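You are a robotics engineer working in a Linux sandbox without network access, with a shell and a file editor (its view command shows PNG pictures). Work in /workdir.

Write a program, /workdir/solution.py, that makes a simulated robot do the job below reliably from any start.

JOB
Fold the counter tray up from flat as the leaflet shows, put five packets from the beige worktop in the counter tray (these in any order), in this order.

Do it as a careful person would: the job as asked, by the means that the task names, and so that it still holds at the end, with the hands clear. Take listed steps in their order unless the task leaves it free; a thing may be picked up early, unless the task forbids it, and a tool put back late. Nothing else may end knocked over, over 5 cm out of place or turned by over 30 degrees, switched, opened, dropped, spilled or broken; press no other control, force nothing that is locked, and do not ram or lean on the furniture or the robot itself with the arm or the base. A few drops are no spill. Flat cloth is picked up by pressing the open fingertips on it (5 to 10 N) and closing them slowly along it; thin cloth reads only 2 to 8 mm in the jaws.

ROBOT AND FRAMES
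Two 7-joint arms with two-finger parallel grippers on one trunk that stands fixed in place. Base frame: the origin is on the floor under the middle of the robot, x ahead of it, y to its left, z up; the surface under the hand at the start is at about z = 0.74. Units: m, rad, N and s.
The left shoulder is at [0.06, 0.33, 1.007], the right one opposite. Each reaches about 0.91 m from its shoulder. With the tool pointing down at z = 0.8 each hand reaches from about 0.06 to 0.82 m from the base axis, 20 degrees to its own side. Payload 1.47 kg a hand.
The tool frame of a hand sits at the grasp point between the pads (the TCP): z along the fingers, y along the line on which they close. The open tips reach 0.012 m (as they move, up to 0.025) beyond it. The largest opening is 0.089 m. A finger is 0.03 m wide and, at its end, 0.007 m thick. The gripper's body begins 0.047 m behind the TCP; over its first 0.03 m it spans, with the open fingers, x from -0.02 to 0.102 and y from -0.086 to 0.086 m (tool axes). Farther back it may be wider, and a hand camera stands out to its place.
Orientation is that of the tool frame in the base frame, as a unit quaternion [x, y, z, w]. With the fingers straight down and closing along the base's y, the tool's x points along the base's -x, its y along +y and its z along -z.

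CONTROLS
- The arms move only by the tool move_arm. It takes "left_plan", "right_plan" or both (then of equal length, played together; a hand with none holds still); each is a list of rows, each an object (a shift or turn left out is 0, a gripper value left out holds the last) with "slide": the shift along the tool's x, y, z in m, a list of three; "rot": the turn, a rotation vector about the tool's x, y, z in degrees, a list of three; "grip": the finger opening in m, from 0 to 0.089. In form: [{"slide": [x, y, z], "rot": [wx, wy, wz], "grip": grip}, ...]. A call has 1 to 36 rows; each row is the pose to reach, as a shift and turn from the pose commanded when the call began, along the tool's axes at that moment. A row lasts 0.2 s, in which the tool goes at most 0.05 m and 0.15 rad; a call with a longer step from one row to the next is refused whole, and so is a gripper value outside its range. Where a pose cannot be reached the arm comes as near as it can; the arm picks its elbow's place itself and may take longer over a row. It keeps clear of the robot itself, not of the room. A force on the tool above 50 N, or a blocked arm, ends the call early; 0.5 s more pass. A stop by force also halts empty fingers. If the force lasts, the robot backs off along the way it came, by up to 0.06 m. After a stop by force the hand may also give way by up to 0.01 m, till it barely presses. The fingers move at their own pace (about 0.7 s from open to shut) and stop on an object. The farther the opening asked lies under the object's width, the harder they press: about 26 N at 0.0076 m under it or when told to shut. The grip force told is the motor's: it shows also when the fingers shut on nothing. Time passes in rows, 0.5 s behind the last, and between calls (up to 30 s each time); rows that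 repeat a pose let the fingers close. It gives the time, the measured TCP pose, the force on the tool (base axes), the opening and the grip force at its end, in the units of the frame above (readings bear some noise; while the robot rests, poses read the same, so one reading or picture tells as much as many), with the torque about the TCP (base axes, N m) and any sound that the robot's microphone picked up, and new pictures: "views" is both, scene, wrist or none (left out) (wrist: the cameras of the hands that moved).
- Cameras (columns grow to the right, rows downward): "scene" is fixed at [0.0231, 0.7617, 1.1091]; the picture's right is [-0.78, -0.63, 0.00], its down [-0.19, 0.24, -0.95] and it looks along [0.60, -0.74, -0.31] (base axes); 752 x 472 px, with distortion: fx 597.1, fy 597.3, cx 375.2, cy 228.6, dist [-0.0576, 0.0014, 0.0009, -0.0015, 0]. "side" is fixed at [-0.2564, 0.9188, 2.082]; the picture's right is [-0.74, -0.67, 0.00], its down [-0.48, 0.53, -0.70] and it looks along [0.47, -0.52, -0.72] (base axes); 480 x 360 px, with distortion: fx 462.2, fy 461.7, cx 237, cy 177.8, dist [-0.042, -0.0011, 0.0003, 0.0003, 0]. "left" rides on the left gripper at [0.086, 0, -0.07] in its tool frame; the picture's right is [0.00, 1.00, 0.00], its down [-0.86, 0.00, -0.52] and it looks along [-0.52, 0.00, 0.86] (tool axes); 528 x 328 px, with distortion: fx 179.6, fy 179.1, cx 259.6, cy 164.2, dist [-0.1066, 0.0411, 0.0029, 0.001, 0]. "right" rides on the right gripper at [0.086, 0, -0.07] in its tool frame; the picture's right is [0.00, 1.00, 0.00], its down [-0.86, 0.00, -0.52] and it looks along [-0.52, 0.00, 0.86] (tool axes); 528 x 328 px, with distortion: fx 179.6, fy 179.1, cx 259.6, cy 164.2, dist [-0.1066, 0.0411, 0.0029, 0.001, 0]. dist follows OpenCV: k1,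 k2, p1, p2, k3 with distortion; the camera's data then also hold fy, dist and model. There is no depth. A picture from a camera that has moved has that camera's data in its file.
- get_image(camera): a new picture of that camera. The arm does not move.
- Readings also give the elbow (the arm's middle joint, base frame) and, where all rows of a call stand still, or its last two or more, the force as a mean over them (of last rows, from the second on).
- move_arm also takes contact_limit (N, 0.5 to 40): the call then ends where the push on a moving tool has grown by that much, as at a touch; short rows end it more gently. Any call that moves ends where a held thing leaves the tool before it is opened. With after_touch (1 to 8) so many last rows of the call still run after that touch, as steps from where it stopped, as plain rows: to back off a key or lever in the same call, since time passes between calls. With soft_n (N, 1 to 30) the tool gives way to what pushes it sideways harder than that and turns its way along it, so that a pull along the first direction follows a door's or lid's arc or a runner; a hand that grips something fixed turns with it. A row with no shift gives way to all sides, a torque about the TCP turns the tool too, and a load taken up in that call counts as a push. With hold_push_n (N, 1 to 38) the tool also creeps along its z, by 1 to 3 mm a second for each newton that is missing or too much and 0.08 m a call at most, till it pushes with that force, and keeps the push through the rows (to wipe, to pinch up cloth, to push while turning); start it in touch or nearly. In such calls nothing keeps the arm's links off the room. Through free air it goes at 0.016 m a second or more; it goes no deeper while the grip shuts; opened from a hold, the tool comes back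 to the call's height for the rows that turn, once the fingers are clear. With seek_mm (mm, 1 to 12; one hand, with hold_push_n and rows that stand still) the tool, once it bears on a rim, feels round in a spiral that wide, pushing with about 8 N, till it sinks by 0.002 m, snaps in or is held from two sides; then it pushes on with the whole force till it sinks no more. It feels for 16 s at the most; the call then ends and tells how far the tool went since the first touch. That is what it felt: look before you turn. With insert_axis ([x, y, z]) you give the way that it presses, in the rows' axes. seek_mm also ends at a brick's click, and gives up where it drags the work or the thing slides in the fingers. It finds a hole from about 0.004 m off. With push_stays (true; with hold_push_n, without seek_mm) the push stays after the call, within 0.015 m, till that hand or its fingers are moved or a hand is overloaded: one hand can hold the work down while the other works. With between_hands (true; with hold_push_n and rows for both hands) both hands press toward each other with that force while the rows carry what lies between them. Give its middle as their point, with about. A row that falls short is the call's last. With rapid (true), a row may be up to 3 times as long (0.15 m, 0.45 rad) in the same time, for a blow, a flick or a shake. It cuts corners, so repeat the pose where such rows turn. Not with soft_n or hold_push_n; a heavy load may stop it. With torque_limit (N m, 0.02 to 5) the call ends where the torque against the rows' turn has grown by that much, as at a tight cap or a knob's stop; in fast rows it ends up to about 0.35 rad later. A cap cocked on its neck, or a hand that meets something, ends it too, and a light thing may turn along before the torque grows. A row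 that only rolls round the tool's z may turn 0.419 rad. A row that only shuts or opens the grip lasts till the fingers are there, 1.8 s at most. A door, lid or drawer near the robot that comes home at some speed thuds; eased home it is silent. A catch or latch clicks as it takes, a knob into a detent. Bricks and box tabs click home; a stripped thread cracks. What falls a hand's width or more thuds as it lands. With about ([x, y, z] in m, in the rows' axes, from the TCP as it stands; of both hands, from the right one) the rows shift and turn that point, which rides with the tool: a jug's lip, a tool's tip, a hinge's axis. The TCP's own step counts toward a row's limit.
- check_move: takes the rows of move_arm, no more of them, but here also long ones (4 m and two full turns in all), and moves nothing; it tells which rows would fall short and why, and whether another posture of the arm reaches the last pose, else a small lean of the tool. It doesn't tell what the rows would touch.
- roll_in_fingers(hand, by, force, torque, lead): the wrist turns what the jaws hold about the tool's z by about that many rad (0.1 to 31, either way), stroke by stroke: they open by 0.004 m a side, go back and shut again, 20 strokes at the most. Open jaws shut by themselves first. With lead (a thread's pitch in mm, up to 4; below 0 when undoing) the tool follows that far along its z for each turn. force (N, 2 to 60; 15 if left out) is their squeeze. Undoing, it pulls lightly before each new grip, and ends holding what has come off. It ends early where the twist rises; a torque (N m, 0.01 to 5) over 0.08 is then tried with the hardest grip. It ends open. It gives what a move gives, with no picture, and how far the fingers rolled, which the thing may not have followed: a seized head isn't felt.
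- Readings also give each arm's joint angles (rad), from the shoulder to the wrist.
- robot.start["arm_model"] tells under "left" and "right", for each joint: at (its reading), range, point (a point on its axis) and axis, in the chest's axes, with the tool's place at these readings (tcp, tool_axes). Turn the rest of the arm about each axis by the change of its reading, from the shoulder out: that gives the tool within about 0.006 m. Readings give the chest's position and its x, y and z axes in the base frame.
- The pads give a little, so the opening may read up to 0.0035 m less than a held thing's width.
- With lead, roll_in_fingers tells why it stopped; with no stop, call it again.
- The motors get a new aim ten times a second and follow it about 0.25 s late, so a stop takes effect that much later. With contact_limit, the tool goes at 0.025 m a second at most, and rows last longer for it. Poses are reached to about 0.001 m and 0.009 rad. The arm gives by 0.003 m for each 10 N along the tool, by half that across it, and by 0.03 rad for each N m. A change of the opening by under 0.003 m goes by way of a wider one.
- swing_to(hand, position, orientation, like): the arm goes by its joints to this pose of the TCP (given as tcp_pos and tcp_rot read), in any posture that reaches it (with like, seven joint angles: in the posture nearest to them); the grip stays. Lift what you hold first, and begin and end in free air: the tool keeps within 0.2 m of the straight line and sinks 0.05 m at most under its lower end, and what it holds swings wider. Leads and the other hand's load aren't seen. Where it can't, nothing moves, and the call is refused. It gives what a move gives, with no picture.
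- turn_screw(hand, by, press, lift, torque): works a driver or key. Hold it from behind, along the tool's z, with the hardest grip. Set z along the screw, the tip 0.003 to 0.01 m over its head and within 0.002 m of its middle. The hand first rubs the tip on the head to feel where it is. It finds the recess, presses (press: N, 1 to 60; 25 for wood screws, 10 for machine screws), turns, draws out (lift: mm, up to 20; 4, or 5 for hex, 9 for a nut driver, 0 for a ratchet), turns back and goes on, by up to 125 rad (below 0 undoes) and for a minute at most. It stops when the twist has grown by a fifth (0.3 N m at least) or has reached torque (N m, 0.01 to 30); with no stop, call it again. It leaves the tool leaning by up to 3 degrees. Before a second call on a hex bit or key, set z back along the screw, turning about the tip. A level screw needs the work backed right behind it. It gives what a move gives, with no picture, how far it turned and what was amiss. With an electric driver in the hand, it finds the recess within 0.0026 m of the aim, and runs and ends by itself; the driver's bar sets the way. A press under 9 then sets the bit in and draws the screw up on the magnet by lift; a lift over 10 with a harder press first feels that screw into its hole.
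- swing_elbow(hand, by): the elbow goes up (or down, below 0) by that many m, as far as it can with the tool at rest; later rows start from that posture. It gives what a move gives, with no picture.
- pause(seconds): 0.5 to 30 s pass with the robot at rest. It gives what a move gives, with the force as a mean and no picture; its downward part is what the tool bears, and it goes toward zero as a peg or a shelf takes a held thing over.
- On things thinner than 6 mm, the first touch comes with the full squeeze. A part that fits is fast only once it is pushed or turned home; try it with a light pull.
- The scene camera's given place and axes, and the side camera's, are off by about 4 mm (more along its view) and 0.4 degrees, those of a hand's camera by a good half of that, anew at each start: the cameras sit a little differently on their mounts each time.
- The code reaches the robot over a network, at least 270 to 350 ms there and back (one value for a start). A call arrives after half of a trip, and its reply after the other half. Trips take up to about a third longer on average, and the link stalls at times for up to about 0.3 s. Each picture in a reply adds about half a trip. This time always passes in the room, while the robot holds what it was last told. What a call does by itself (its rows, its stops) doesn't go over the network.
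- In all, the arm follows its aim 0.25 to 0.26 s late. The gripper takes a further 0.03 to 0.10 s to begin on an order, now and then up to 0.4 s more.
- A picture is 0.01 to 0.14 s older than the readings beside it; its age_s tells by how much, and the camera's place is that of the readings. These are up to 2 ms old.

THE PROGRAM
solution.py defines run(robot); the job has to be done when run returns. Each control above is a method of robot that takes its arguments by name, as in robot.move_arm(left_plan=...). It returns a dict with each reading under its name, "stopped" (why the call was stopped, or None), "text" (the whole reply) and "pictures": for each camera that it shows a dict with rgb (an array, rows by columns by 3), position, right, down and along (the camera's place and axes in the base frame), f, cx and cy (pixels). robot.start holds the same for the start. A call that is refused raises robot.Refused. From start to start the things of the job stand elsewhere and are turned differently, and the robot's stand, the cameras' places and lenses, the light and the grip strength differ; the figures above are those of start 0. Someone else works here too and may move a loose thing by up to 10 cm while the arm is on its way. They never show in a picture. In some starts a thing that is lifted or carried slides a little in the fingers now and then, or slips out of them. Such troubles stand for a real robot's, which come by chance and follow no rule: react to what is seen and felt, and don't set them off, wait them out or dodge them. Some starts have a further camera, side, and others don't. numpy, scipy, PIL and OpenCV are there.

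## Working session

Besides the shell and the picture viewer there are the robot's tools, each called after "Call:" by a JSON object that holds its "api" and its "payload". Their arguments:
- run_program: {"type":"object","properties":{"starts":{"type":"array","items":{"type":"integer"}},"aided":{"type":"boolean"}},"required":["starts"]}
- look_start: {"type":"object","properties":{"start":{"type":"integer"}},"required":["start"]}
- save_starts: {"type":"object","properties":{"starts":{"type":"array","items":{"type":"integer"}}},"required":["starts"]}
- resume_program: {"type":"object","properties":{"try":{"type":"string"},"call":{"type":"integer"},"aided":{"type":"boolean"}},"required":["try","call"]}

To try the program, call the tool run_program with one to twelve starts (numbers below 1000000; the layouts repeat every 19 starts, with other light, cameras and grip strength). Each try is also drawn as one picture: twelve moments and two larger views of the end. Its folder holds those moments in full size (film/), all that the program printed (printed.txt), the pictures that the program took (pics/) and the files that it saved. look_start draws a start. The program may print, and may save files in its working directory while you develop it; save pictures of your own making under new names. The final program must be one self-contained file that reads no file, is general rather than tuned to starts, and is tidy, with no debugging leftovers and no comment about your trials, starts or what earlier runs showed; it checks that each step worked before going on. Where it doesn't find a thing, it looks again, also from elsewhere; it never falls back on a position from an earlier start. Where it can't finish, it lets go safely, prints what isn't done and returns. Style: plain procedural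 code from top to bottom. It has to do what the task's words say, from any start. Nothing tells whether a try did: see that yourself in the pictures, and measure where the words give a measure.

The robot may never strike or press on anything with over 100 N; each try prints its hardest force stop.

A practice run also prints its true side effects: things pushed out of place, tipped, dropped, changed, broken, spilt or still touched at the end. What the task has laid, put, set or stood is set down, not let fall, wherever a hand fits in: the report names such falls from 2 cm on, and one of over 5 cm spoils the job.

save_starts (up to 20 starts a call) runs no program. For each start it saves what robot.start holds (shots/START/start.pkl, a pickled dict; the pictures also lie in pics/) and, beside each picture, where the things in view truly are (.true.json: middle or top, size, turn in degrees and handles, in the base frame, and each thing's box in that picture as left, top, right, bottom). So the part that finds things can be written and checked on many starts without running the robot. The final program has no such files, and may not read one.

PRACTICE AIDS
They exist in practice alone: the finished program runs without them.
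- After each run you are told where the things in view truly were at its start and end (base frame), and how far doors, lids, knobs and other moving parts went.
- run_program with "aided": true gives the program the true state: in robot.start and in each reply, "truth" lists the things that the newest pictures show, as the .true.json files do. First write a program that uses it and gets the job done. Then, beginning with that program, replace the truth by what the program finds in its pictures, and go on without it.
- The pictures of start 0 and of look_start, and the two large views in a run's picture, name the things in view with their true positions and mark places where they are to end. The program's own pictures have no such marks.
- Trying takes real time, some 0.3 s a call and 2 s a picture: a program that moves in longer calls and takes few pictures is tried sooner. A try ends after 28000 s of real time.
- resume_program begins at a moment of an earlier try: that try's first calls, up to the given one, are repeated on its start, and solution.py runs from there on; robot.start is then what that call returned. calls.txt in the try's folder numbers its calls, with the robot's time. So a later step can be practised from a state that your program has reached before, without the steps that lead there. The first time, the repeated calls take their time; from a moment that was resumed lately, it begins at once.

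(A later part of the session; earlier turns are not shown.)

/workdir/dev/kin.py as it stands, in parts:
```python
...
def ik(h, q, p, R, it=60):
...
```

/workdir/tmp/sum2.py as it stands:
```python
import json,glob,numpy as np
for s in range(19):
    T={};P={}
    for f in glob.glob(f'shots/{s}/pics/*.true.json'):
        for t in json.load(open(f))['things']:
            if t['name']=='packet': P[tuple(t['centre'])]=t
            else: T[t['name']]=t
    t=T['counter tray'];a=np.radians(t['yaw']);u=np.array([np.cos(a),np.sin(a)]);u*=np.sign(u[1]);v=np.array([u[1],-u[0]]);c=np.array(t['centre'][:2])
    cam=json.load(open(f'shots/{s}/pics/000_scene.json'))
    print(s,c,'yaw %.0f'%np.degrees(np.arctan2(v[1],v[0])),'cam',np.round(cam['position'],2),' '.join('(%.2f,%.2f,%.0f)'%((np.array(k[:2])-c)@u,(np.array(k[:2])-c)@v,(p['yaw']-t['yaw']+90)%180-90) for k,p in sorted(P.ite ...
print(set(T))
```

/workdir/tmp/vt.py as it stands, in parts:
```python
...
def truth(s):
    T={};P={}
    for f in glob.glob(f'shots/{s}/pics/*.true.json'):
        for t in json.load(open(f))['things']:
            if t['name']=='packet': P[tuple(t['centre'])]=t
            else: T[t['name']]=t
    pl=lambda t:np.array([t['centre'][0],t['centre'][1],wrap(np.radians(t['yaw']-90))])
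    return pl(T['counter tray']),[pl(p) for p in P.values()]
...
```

View /workdir/tmp/tops.png

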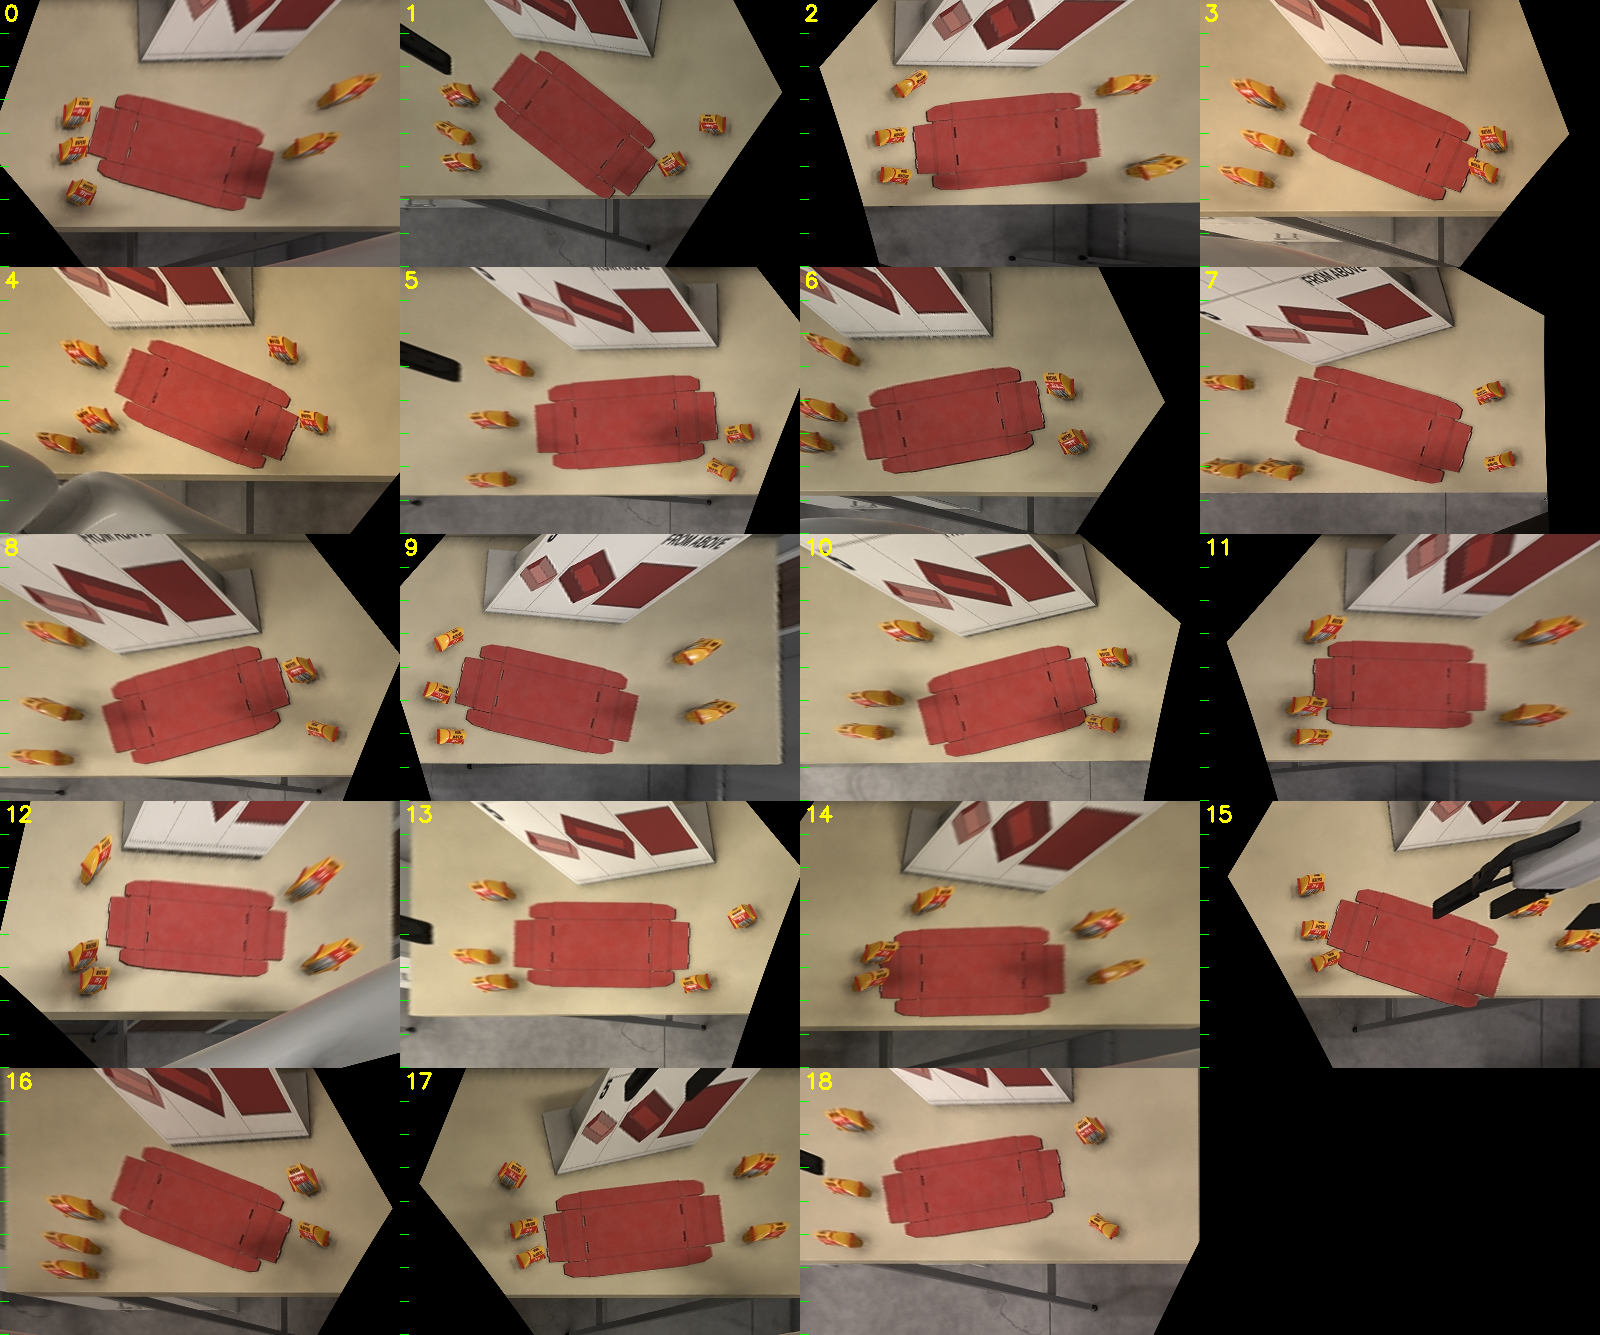

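```bash
cd /workdir; python3 tmp/sum2.py; cat dev/kin.py; cat dev/tile.py; cat shots/10/pics/*scene.true.json | head -c 3000; python3 -c "
import pickle; s=pickle.load(open('shots/10/start.pkl','rb')); print(s.keys()); print(s['arm_model'])"
```

```text
0 [0.541 0.069] yaw -15 cam [0.02 0.76 1.11] (-0.37,0.25,19) (-0.32,0.08,16) (0.27,-0.21,-10) (0.34,-0.00,12) (0.32,-0.10,20)
1 [0.637 0.084] yaw -38 cam [ 0.09 -0.71  1.31] (-0.35,0.25,35) (-0.33,0.09,69) (0.16,-0.29,46) (0.29,-0.14,57) (0.23,-0.23,10)
2 [ 0.56  -0.008] yaw 5 cam [0.35 0.82 1.13] (-0.36,-0.12,24) (-0.30,0.12,-8) (0.29,0.18,28) (0.36,-0.07,-11) (0.36,0.04,3)
3 [0.597 0.04 ] yaw -23 cam [ 0.05 -0.64  1.11] (-0.32,0.10,28) (-0.33,0.01,2) (0.27,-0.16,7) (0.35,-0.04,25) (0.29,-0.28,16)
4 [ 0.581 -0.022] yaw -22 cam [-0.15 -0.95  1.32] (-0.34,0.06,14) (-0.18,0.22,19) (0.24,-0.17,48) (0.34,-0.01,26) (0.31,-0.27,15)
5 [ 0.54  -0.093] yaw 4 cam [ 0.25 -0.91  1.22] (-0.35,-0.07,7) (-0.29,-0.17,-28) (0.29,0.17,-11) (0.34,0.02,2) (0.36,-0.15,-1)
6 [0.536 0.137] yaw 11 cam [ 0.06 -0.67  1.14] (-0.36,-0.15,15) (-0.35,0.01,-12) (0.25,0.23,-32) (0.32,0.07,-13) (0.38,-0.01,0)
7 [0.528 0.044] yaw -16 cam [ 0.45 -0.9   1.25] (-0.39,-0.00,29) (-0.31,0.18,40) (0.20,-0.19,-2) (0.41,0.00,18) (0.34,-0.23,3)
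8 [ 0.481 -0.005] yaw 16 cam [ 0.17 -0.87  1.13] (-0.36,-0.19,-32) (-0.34,-0.01,7) (0.28,0.27,-19) (0.35,0.07,-37) (0.42,-0.05,-19)
9 [0.517 0.157] yaw -13 cam [0.27 0.95 1.21] (-0.44,0.05,42) (-0.36,0.22,51) (0.27,-0.19,13) (0.34,0.09,40) (0.34,-0.07,-6)
10 [ 0.509 -0.016] yaw 14 cam [ 0.3  -0.9   1.15] (-0.37,0.03,-8) (-0.29,-0.15,-24) (0.19,0.25,-4) (0.33,0.09,-9) (0.39,0.00,-20)
11 [ 0.554 -0.014] yaw -2 cam [0.24 0.85 1.05] (-0.38,0.15,-22) (-0.34,-0.09,-18) (0.28,0.13,-6) (0.31,-0.18,0) (0.32,-0.09,-6)
12 [0.617 0.002] yaw -5 cam [-0.05  0.71  1.07] (-0.35,-0.09,-27) (-0.28,0.12,-25) (0.34,0.12,46) (0.31,-0.21,4) (0.35,-0.14,18)
13 [0.585 0.008] yaw -1 cam [ 0.26 -0.89  1.24] (-0.44,0.08,30) (-0.31,-0.12,12) (0.28,-0.13,10) (0.29,0.14,11) (0.33,-0.05,0)
14 [0.482 0.109] yaw 1 cam [-0.01  1.17  1.22] (-0.36,-0.03,19) (-0.31,0.11,-36) (0.15,0.19,1) (0.30,0.04,-5) (0.33,-0.04,16)
15 [ 0.566 -0.051] yaw -18 cam [0.2  0.71 1.24] (-0.42,0.15,-2) (-0.25,0.20,11) (0.27,-0.14,41) (0.32,-0.06,11) (0.37,0.06,24)
16 [ 0.571 -0.002] yaw -21 cam [ 0.07 -0.79  1.11] (-0.37,0.04,1) (-0.29,0.17,42) (0.29,-0.13,26) (0.26,-0.23,11) (0.24,-0.30,24)
17 [ 0.522 -0.101] yaw 7 cam [0.08 0.63 1.23] (-0.35,-0.07,0) (-0.34,0.13,-15) (0.33,-0.06,19) (0.34,0.03,6) (0.36,0.19,-39)
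18 [0.645 0.074] yaw 9 cam [ 0.1  -1.09  1.37] (-0.39,-0.20,-42) (-0.39,0.08,27) (0.29,0.22,2) (0.33,0.03,-15) (0.38,-0.11,-15)
{'counter tray right outer wall', 'counter tray', 'counter tray back wall', 'counter tray right front ear', 'counter tray right inner wall', 'counter tray inside', 'counter tray right back ear', 'counter tray front wall', 'counter tray right wall top', 'counter tray left front ear'}
import pickle, numpy as np
from scipy.spatial.transform import Rotation as Rot
M = pickle.load(open('/workdir/shots/13/start.pkl', 'rb'))['arm_model']
CH = np.array([0, 0, 1.007])
def fk(h, q):
    m = M[h]; R = np.eye(3); t = np.zeros(3); pts = []; axs = []
    for i in range(7):
        p = R @ np.array(m['point'][i]) + t; a = R @ np.array(m['axis'][i]); a /= np.linalg.norm(a)
        pts.append(p + CH); axs.append(a)
        Q = Rot.from_rotvec(a * (q[i] - m['at'][i])).as_matrix()
        R = Q @ R; t = Q @ (t - p) + p
    return R @ np.array(m['tcp']) + t + CH, R @ np.array(m['tool_axes']).T, np.array(pts), np.array(axs)
def ik(h, q, p, R, it=60):
    q = np.array(q, float); rg = np.array(M[h]['range'])
    for _ in range(it):
        pp, RR, pts, axs = fk(h, q)
        e = np.r_[p - pp, Rot.from_matrix(R @ RR.T).as_rotvec() * 0.3]
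        if np.linalg.norm(e) < 1e-4: break
        J = np.vstack([np.cross(axs, pp - pts).T, axs.T * 0.3])
        dq = J.T @ np.linalg.solve(J @ J.T + 1e-4 * np.eye(6), e)
        q = np.clip(q + dq * min(1, 0.3 / np.abs(dq).max()), rg[:, 0], rg[:, 1])
    return q, np.linalg.norm(e)
if __name__ == '__main__':
    np.set_printoptions(precision=4, suppress=True)
    for h, q in (('left', [0.358, 0.517, -0.206, 1.756, 0.133, 0.881, -3.06]), ('right', [0.913, 0.367, -0.215, 2.285, 0.161, 0.504, -2.553])):
        p, R, pts, axs = fk(h, q); print(p, R, pts, sep='\n')
import sys,cv2,numpy as np,os
# tile.py out cols scale files...   (file may carry :x0,y0,x1,y1)
out,cols,sc=sys.argv[1],int(sys.argv[2]),float(sys.argv[3])
ims=[]
for f in sys.argv[4:]:
    crop=None
    if ':' in f: f,c=f.split(':'); crop=list(map(int,c.split(',')))
    im=cv2.imread(f)
    if crop: im=im[crop[1]:crop[3],crop[0]:crop[2]]
    im=cv2.resize(im,None,fx=sc,fy=sc,interpolation=cv2.INTER_CUBIC if sc>1 else cv2.INTER_AREA)
    cv2.putText(im,os.path.basename(f)[:-4],(4,16),0,0.55,(0,255,255),1)
    ims.append(im)
H=max(i.shape[0] for i in ims);W=max(i.shape[1] for i in ims)
rows=-(-len(ims)//cols)
T=np.zeros((rows*H,cols*W,3),np.uint8)
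for k,im in enumerate(ims): T[k//cols*H:k//cols*H+im.shape[0],k%cols*W:k%cols*W+im.shape[1]]=im
cv2.imwrite(out,T)
{"time_s": 0.0, "things": [{"name": "counter tray", "centre": [0.509, -0.016, 0.741], "size": [0.306, 0.153, 0.003], "yaw": 104.0, "tilt": 0, "foot_top_z": [0.74, 0.743], "box": [310, 229, 478, 319]}, {"name": "packet", "centre": [0.417, 0.362, 0.76], "size": [0.076, 0.044, 0.04], "yaw": -96.0, "tilt": 0, "foot_top_z": [0.74, 0.78], "box": [296, 182, 316, 206]}, {"name": "counter tray inside", "top": [0.505, -0.016, 0.743], "size": [0.262, 0.126], "yaw": 104.0}, {"name": "packet", "centre": [0.512, 0.327, 0.76], "size": [0.076, 0.044, 0.04], "yaw": -85.0, "tilt": 0, "foot_top_z": [0.74, 0.78], "box": [338, 183, 367, 207]}, {"name": "packet", "centre": [0.624, -0.371, 0.76], "size": [0.076, 0.044, 0.04], "yaw": -84.0, "tilt": 0, "foot_top_z": [0.74, 0.78], "box": [520, 343, 591, 394]}, {"name": "packet", "centre": [0.706, 0.231, 0.76], "size": [0.076, 0.044, 0.04], "yaw": -80.0, "tilt": 0, "foot_top_z": [0.74, 0.78], "box": [436, 190, 472, 215]}, {"name": "packet", "centre": [0.433, -0.336, 0.76], "size": [0.076, 0.044, 0.04], "yaw": -100.0, "tilt": 0, "foot_top_z": [0.74, 0.78], "box": [364, 346, 406, 400]}, {"name": "counter tray right inner wall", "centre": [0.453, 0.217, 0.741], "handles": [[0.449, 0.235, 0.741]], "moves": "turns", "axis": [0.97, 0.23, 0.0], "pivot": [0.459, 0.192, 0.741], "now": 0.0, "shut_open": [90.0, 0.0], "box": [294, 213, 372, 232]}, {"name": "counter tray right wall top", "centre": [0.46, 0.188, 0.741], "moves": "turns", "axis": [0.97, 0.23, 0.0], "pivot": [0.461, 0.185, 0.741], "now": 0.0, "shut_open": [90.0, 0.0], "box": [301, 220, 373, 234]}, {"name": "counter tray right outer wall", "centre": [0.467, 0.159, 0.741], "moves": "turns",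 "axis": [0.97, 0.23, 0.0], "pivot": [0.473, 0.133, 0.741], "now": 0.0, "shut_open": [90.0, 0.0], "box": [300, 221, 386, 244]}, {"name": "counter tray right front ear", "centre": [0.565, 0.187, 0.741], "handles": [[0.554, 0.216, 0.741]], "moves": "turns", "axis": [0.97, 0.23, 0.0], "pivot": [0.575, 0.154, 0.741], "now": 0.0, "shut_open": [90.0, 0.0], "box": [373, 216, 411, 230]}, {"name": "counter tray left back ear", "centre": [0.453, -0.219, 0.741], "handles": [[0.464, -0.247, 0.741]], "moves": "turns", "axis": [-0.97, -0.23, 0.0], "pivot": [0.443, -0.186, 0.741], "now": 0.0, "shut_open": [90.0, 0.0], "box": [351, 318, 407, 348]}, {"name": "counter tray left outer wall", "centre": [0.551, -0.191, 0.741], "moves": "turns", "axis": [-0.97, -0.23, 0.0], "pivot": [0.545, -0.165, 0.741], "now": 0.0, "shut_open": [90.0, 0.0], "box": [386, 295, 502, 337]}, {"name": "counter tray right back ear", "centre": [0.367, 0.14, 0.741], "handles": [[0.364, 0.17, 0.741]], "moves": "turns", "axis": [0.97, 0.23, 0.0], "pivot": [0.373, 0.106, 0.741], "now": 0.0, "shut_open": [90.0, 0.0], "box": [278, 231, 308, 248]}, {"name": "counter tray back wall", "centre": [0.409, -0.04, 0.741], "moves": "turns", "axis": [-0.23, 0.97, 0.0], "pivot": [0.435, -0.033, 0.741], "now": 0.0, "shut_open": [90.0, 0.0], "box": [dict_keys(['stopped', 'text', 'time', 'left_tcp_pos', 'left_tcp_rot', 'left_contact_force', 'left_torque', 'left_finger_gap', 'left_gripper_force', 'left_joint angles', 'left_elbow', 'right_tcp_pos', 'right_tcp_rot', 'right_contact_force', 'right_torque', 'right_finger_gap', 'right_gripper_force', 'right_joint angles', 'right_elbow', 'chest position', 'chest axes', 'pictures', 'arm_model'])
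{'left': {'at': [1.76174, -0.55275, -1.25681, 2.02929, -0.53896, 1.33727, -2.44835], 'range': [[-3.05433, 3.05433], [-2.02458, 2.05949], [-3.05433, 3.05433], [-0.05236, 3.15905], [-3.05433, 3.05433], [-1.65806, 3.10669], [-3.05433, 3.05433]], 'point': [[0.06, 0.33, 0.0], [0.06, 0.33, 0.0], [0.0892, 0.481, 0.2494], [0.1356, 0.458, 0.2579], [0.4292, 0.2659, 0.2434], [0.4292, 0.2659, 0.2434], [0.4877, 0.2174, 0.1464]], 'axis': [[0.0, 0.0, -1.0], [0.9818, -0.1897, 0.0], [-0.0996, -0.5154, -0.8511], [0.4568, 0.7362, -0.4993], [-0.7486, 0.6214, 0.2314], [0.6387, 0.7694, 0.0], [0.0, 0.0, 1.0]], 'slides': [False, False, False, False, False, False, False], 'tcp': [0.4877, 0.2174, -0.0034], 'tool_axes': [[-1.0, -0.0004, 0.0], [-0.0004, 1.0, 0.0], [0.0, 0.0, -1.0]]}, 'right': {'at': [1.43902, -0.42883, -0.88471, 2.15618, -0.34226, 1.28386, -2.44032], 'range': [[-3.05433, 3.05433], [-2.02458, 2.05949], [-3.05433, 3.05433], [-0.05236, 3.15905], [-3.05433, 3.05433], [-1.65806, 3.10669], [-3.05433, 3.05433]], 'point': [[0.06, -0.33, 0.0], [0.06, -0.33, 0.0], [0.044, -0.4508, 0.2665], [0.0882, -0.4261, 0.2803], [0.3717, -0.2206, 0.2534], [0.3717, -0.2206, 0.2534], [0.4298, -0.1716, 0.1565]], 'axis': [[0.0, 0.0, 1.0], [-0.9913, 0.1315, 0.0], [-0.0547, -0.4121, 0.9095], [-0.5356, 0.7808, 0.3217], [0.7326, 0.6191, -0.2829], [-0.6455, 0.7638, -0.0002], [0.0003, -0.0001, -1.0]], 'slides': [False, False, False, False, False, False, False], 'tcp': [0.4298, -0.1716, 0.0067], 'tool_axes': [[-1.0, -0.0004, -0.0003], [-0.0004, 1.0, -0.0001], [0.0003, -0.0001, -1.0]]}}
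```

```bash
cd /workdir; cat runs/*/log.txt | grep -oE "(held|a held|what the|the force|blocked|out of reach|stopped)[^|]{0,200}" | sed -E 's/[0-9.]+/N/g' | sort | uniq -c | sort -rn | head -20; head -c 1500 runs/034_start10/calls.txt; ls runs/034_start10; cat > tmp/reach.py <<'E'
import sys; sys.path.insert(0,'dev'); sys.path.insert(0,'tmp')
from kin import *
import vt
d=[]
for s in range(19):
    T,P=vt.truth(s)
    d+=[(round(np.hypot(p[0]-.06,abs(p[1])-.33),3),s,np.round(p,2)) for p in P]
d.sort(key=lambda a:-a[0]); print(*d[:14],sep='\n'); print(d[-3:])
for lean in (-14,-7,0,7,14,21):
  for z in (.76,.85,.95):
    best=0
    q=[0.358, 0.517, -0.206, 1.756, 0.133, 0.881, 0]
    for r in np.arange(.5,.95,.005):
        R=Rot.from_rotvec([0,np.radians(lean),0]).as_matrix()@np.diag([1,-1,-1.])
        q,e=ik('left',q,np.array([.06+r,.33,z]),R,200)
        if e>1e-3: break
        best=r
    W=np.array([best,0,z-1.007])-.247*R[:,2]
    print(lean,z,round(best,3),np.round(W,3),round(np.linalg.norm(W),3))
E
python3 tmp/reach.py
```

```text
      7 stopped in row N (right hand): the held thing left the tool 
      6 stopped in row N (right hand): TOUCH 
      5 stopped in row N (left hand): TOUCH 
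      4 stopped in row N (right hand): the force on the tool passed its limit at N N (the readings are from after the stop) stops so far: N, the hardest at N N
      4 stopped in row N (left hand): the held thing left the tool 
      2 stopped in row N (right hand): the held thing left the tool; the commanded pose is now the measured one
      2 out of reach, approached as far as the arm can: row N (row N: the arm would meet the other arm; short by N m and N rad)
      2 out of reach, approached as far as the arm can: row N (row N: the arm is stretched; short by N m and N rad)
      1 stopped in row N (left hand): the held thing left the tool; the commanded pose is now the measured one
      1 stopped in row N (left hand): the force on the tool passed its limit at N N (the readings are from after the stop) stops so far: N, the hardest at N N
      1 stopped in row N (left hand): the force on the tool changed by as much as was asked; the commanded pose now lies on the row's line, as far along as the tool got
1 8.5 s move_arm
2 11.3 s move_arm
3 13.0 s move_arm
4 14.1 s move_arm
5 15.8 s move_arm
6 16.8 s move_arm
7 19.4 s move_arm
8 21.7 s move_arm
9 24.0 s move_arm
10 25.9 s move_arm
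11 28.1 s move_arm
12 29.6 s move_arm
13 31.6 s move_arm
14 32.4 s get_image
15 34.5 s move_arm
16 34.8 s get_image
17 37.6 s move_arm
18 39.5 s move_arm
19 41.3 s move_arm
20 43.0 s move_arm
21 44.7 s move_arm
22 46.0 s move_arm
23 47.4 s move_arm
24 50.1 s move_arm
25 52.0 s move_arm
26 53.9 s move_arm
27 54.2 s get_image
28 57.0 s move_arm
29 58.8 s move_arm
30 60.6 s move_arm
31 62.4 s move_arm
32 64.0 s move_arm
33 65.4 s move_arm
34 86.3 s pause
35 86.7 s get_image
36 89.3 s move_arm
37 91.2 s move_arm
38 93.1 s move_arm
39 93.9 s get_image
40 94.4 s get_image
41 97.3 s move_arm
42 99.1 s move_arm
43 101.1 s move_arm
44 102.9 s move_arm
45 104.5 s move_arm
46 105.9 s move_arm
47 136.9 s pause
48 167.8 s pause
49 168.1 s get_image
50 170.9 s move_arm
51 172.8 s move_arm
52 174.8 s move_arm
53 177.1 s move_arm
54 178.8 s move_arm
55 180.9 s move_arm
56 183.2 s move_arm
57 185.1 s move_arm
58 187.8 s move_arm
59 190.3 s move_arm
60 192.6 s move_arm
61 194.4 s move_arm
62 197.2 s move_arm
63 199.1 s move_arm
64 201.1 s move_arm
65 202.6 s move_arm
66 204.8 s move_arm
67 207.0 s move_arm
68 208.8 s move_arm
69 214.9 s pause
70 217.5 s move_arm
71 220.2 s move_arm
72 222.4 s move_arm
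73 224.2 s move_arm
74 245.3 s pause
75 247.8 s move_arm
76 249.7 s move_arm
77 251.8 s move_arm
78 252.5 s get_imagecalls.txt
data.txt
film
film.png
log.txt
pics
printed.txt
solution.py
(np.float64(0.764), 18, array([0.8, 0.4, 0.2]))
(np.float64(0.731), 18, array([ 0.8, -0.3,  0.6]))
(np.float64(0.709), 12, array([0.8, 0.3, 0.7]))
(np.float64(0.68), 15, array([0.7, 0.3, 0.1]))
(np.float64(0.676), 13, array([0.7, 0.3, 0.2]))
(np.float64(0.662), 4, array([ 0.7, -0.3, -0.1]))
(np.float64(0.657), 2, array([0.7, 0.3, 0.6]))
(np.float64(0.657), 6, array([ 0.7,  0.4, -0.4]))
(np.float64(0.656), 12, array([ 0.7, -0.3, -0.5]))
(np.float64(0.654), 10, array([0.7, 0.2, 0.2]))
(np.float64(0.651), 1, array([0.7, 0.4, 0.3]))
(np.float64(0.643), 2, array([ 0.7, -0.3, -0.1]))
(np.float64(0.641), 4, array([0.7, 0.3, 0.1]))
(np.float64(0.64), 5, array([ 0.7,  0.2, -0.1]))
[(np.float64(0.314), 5, array([0.4, 0.2, 0.1])), (np.float64(0.313), 16, array([0.4, 0.3, 0.1])), (np.float64(0.266), 8, array([ 0.3,  0.4, -0.1]))]
-14 0.76 0.78 [ 0.7  0.  -0. ] 0.72
-14 0.85 0.78 [0.7 0.  0.1] 0.725
-14 0.95 0.76 [0.7 0.  0.2] 0.724
-7 0.76 0.755 [ 0.7  0.  -0. ] 0.725
-7 0.85 0.75 [0.7 0.  0.1] 0.725
-7 0.95 0.73 [0.7 0.  0.2] 0.725
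0 0.76 0.725 [0.7 0.  0. ] 0.725
0 0.85 0.715 [0.7 0.  0.1] 0.721
0 0.95 0.695 [0.7 0.  0.2] 0.721
7 0.76 0.695 [ 0.7  0.  -0. ] 0.725
7 0.85 0.685 [0.7 0.  0.1] 0.721
7 0.95 0.66 [0.7 0.  0.2] 0.715
14 0.76 0.66 [ 0.7  0.  -0. ] 0.72
14 0.85 0.655 [0.7 0.  0.1] 0.72
14 0.95 0.63 [0.7 0.  0.2] 0.714
21 0.76 0.63 [ 0.7  0.  -0. ] 0.719
21 0.85 0.62 [0.7 0.  0.1] 0.712
21 0.95 0.6 [0.7 0.  0.2] 0.71
```

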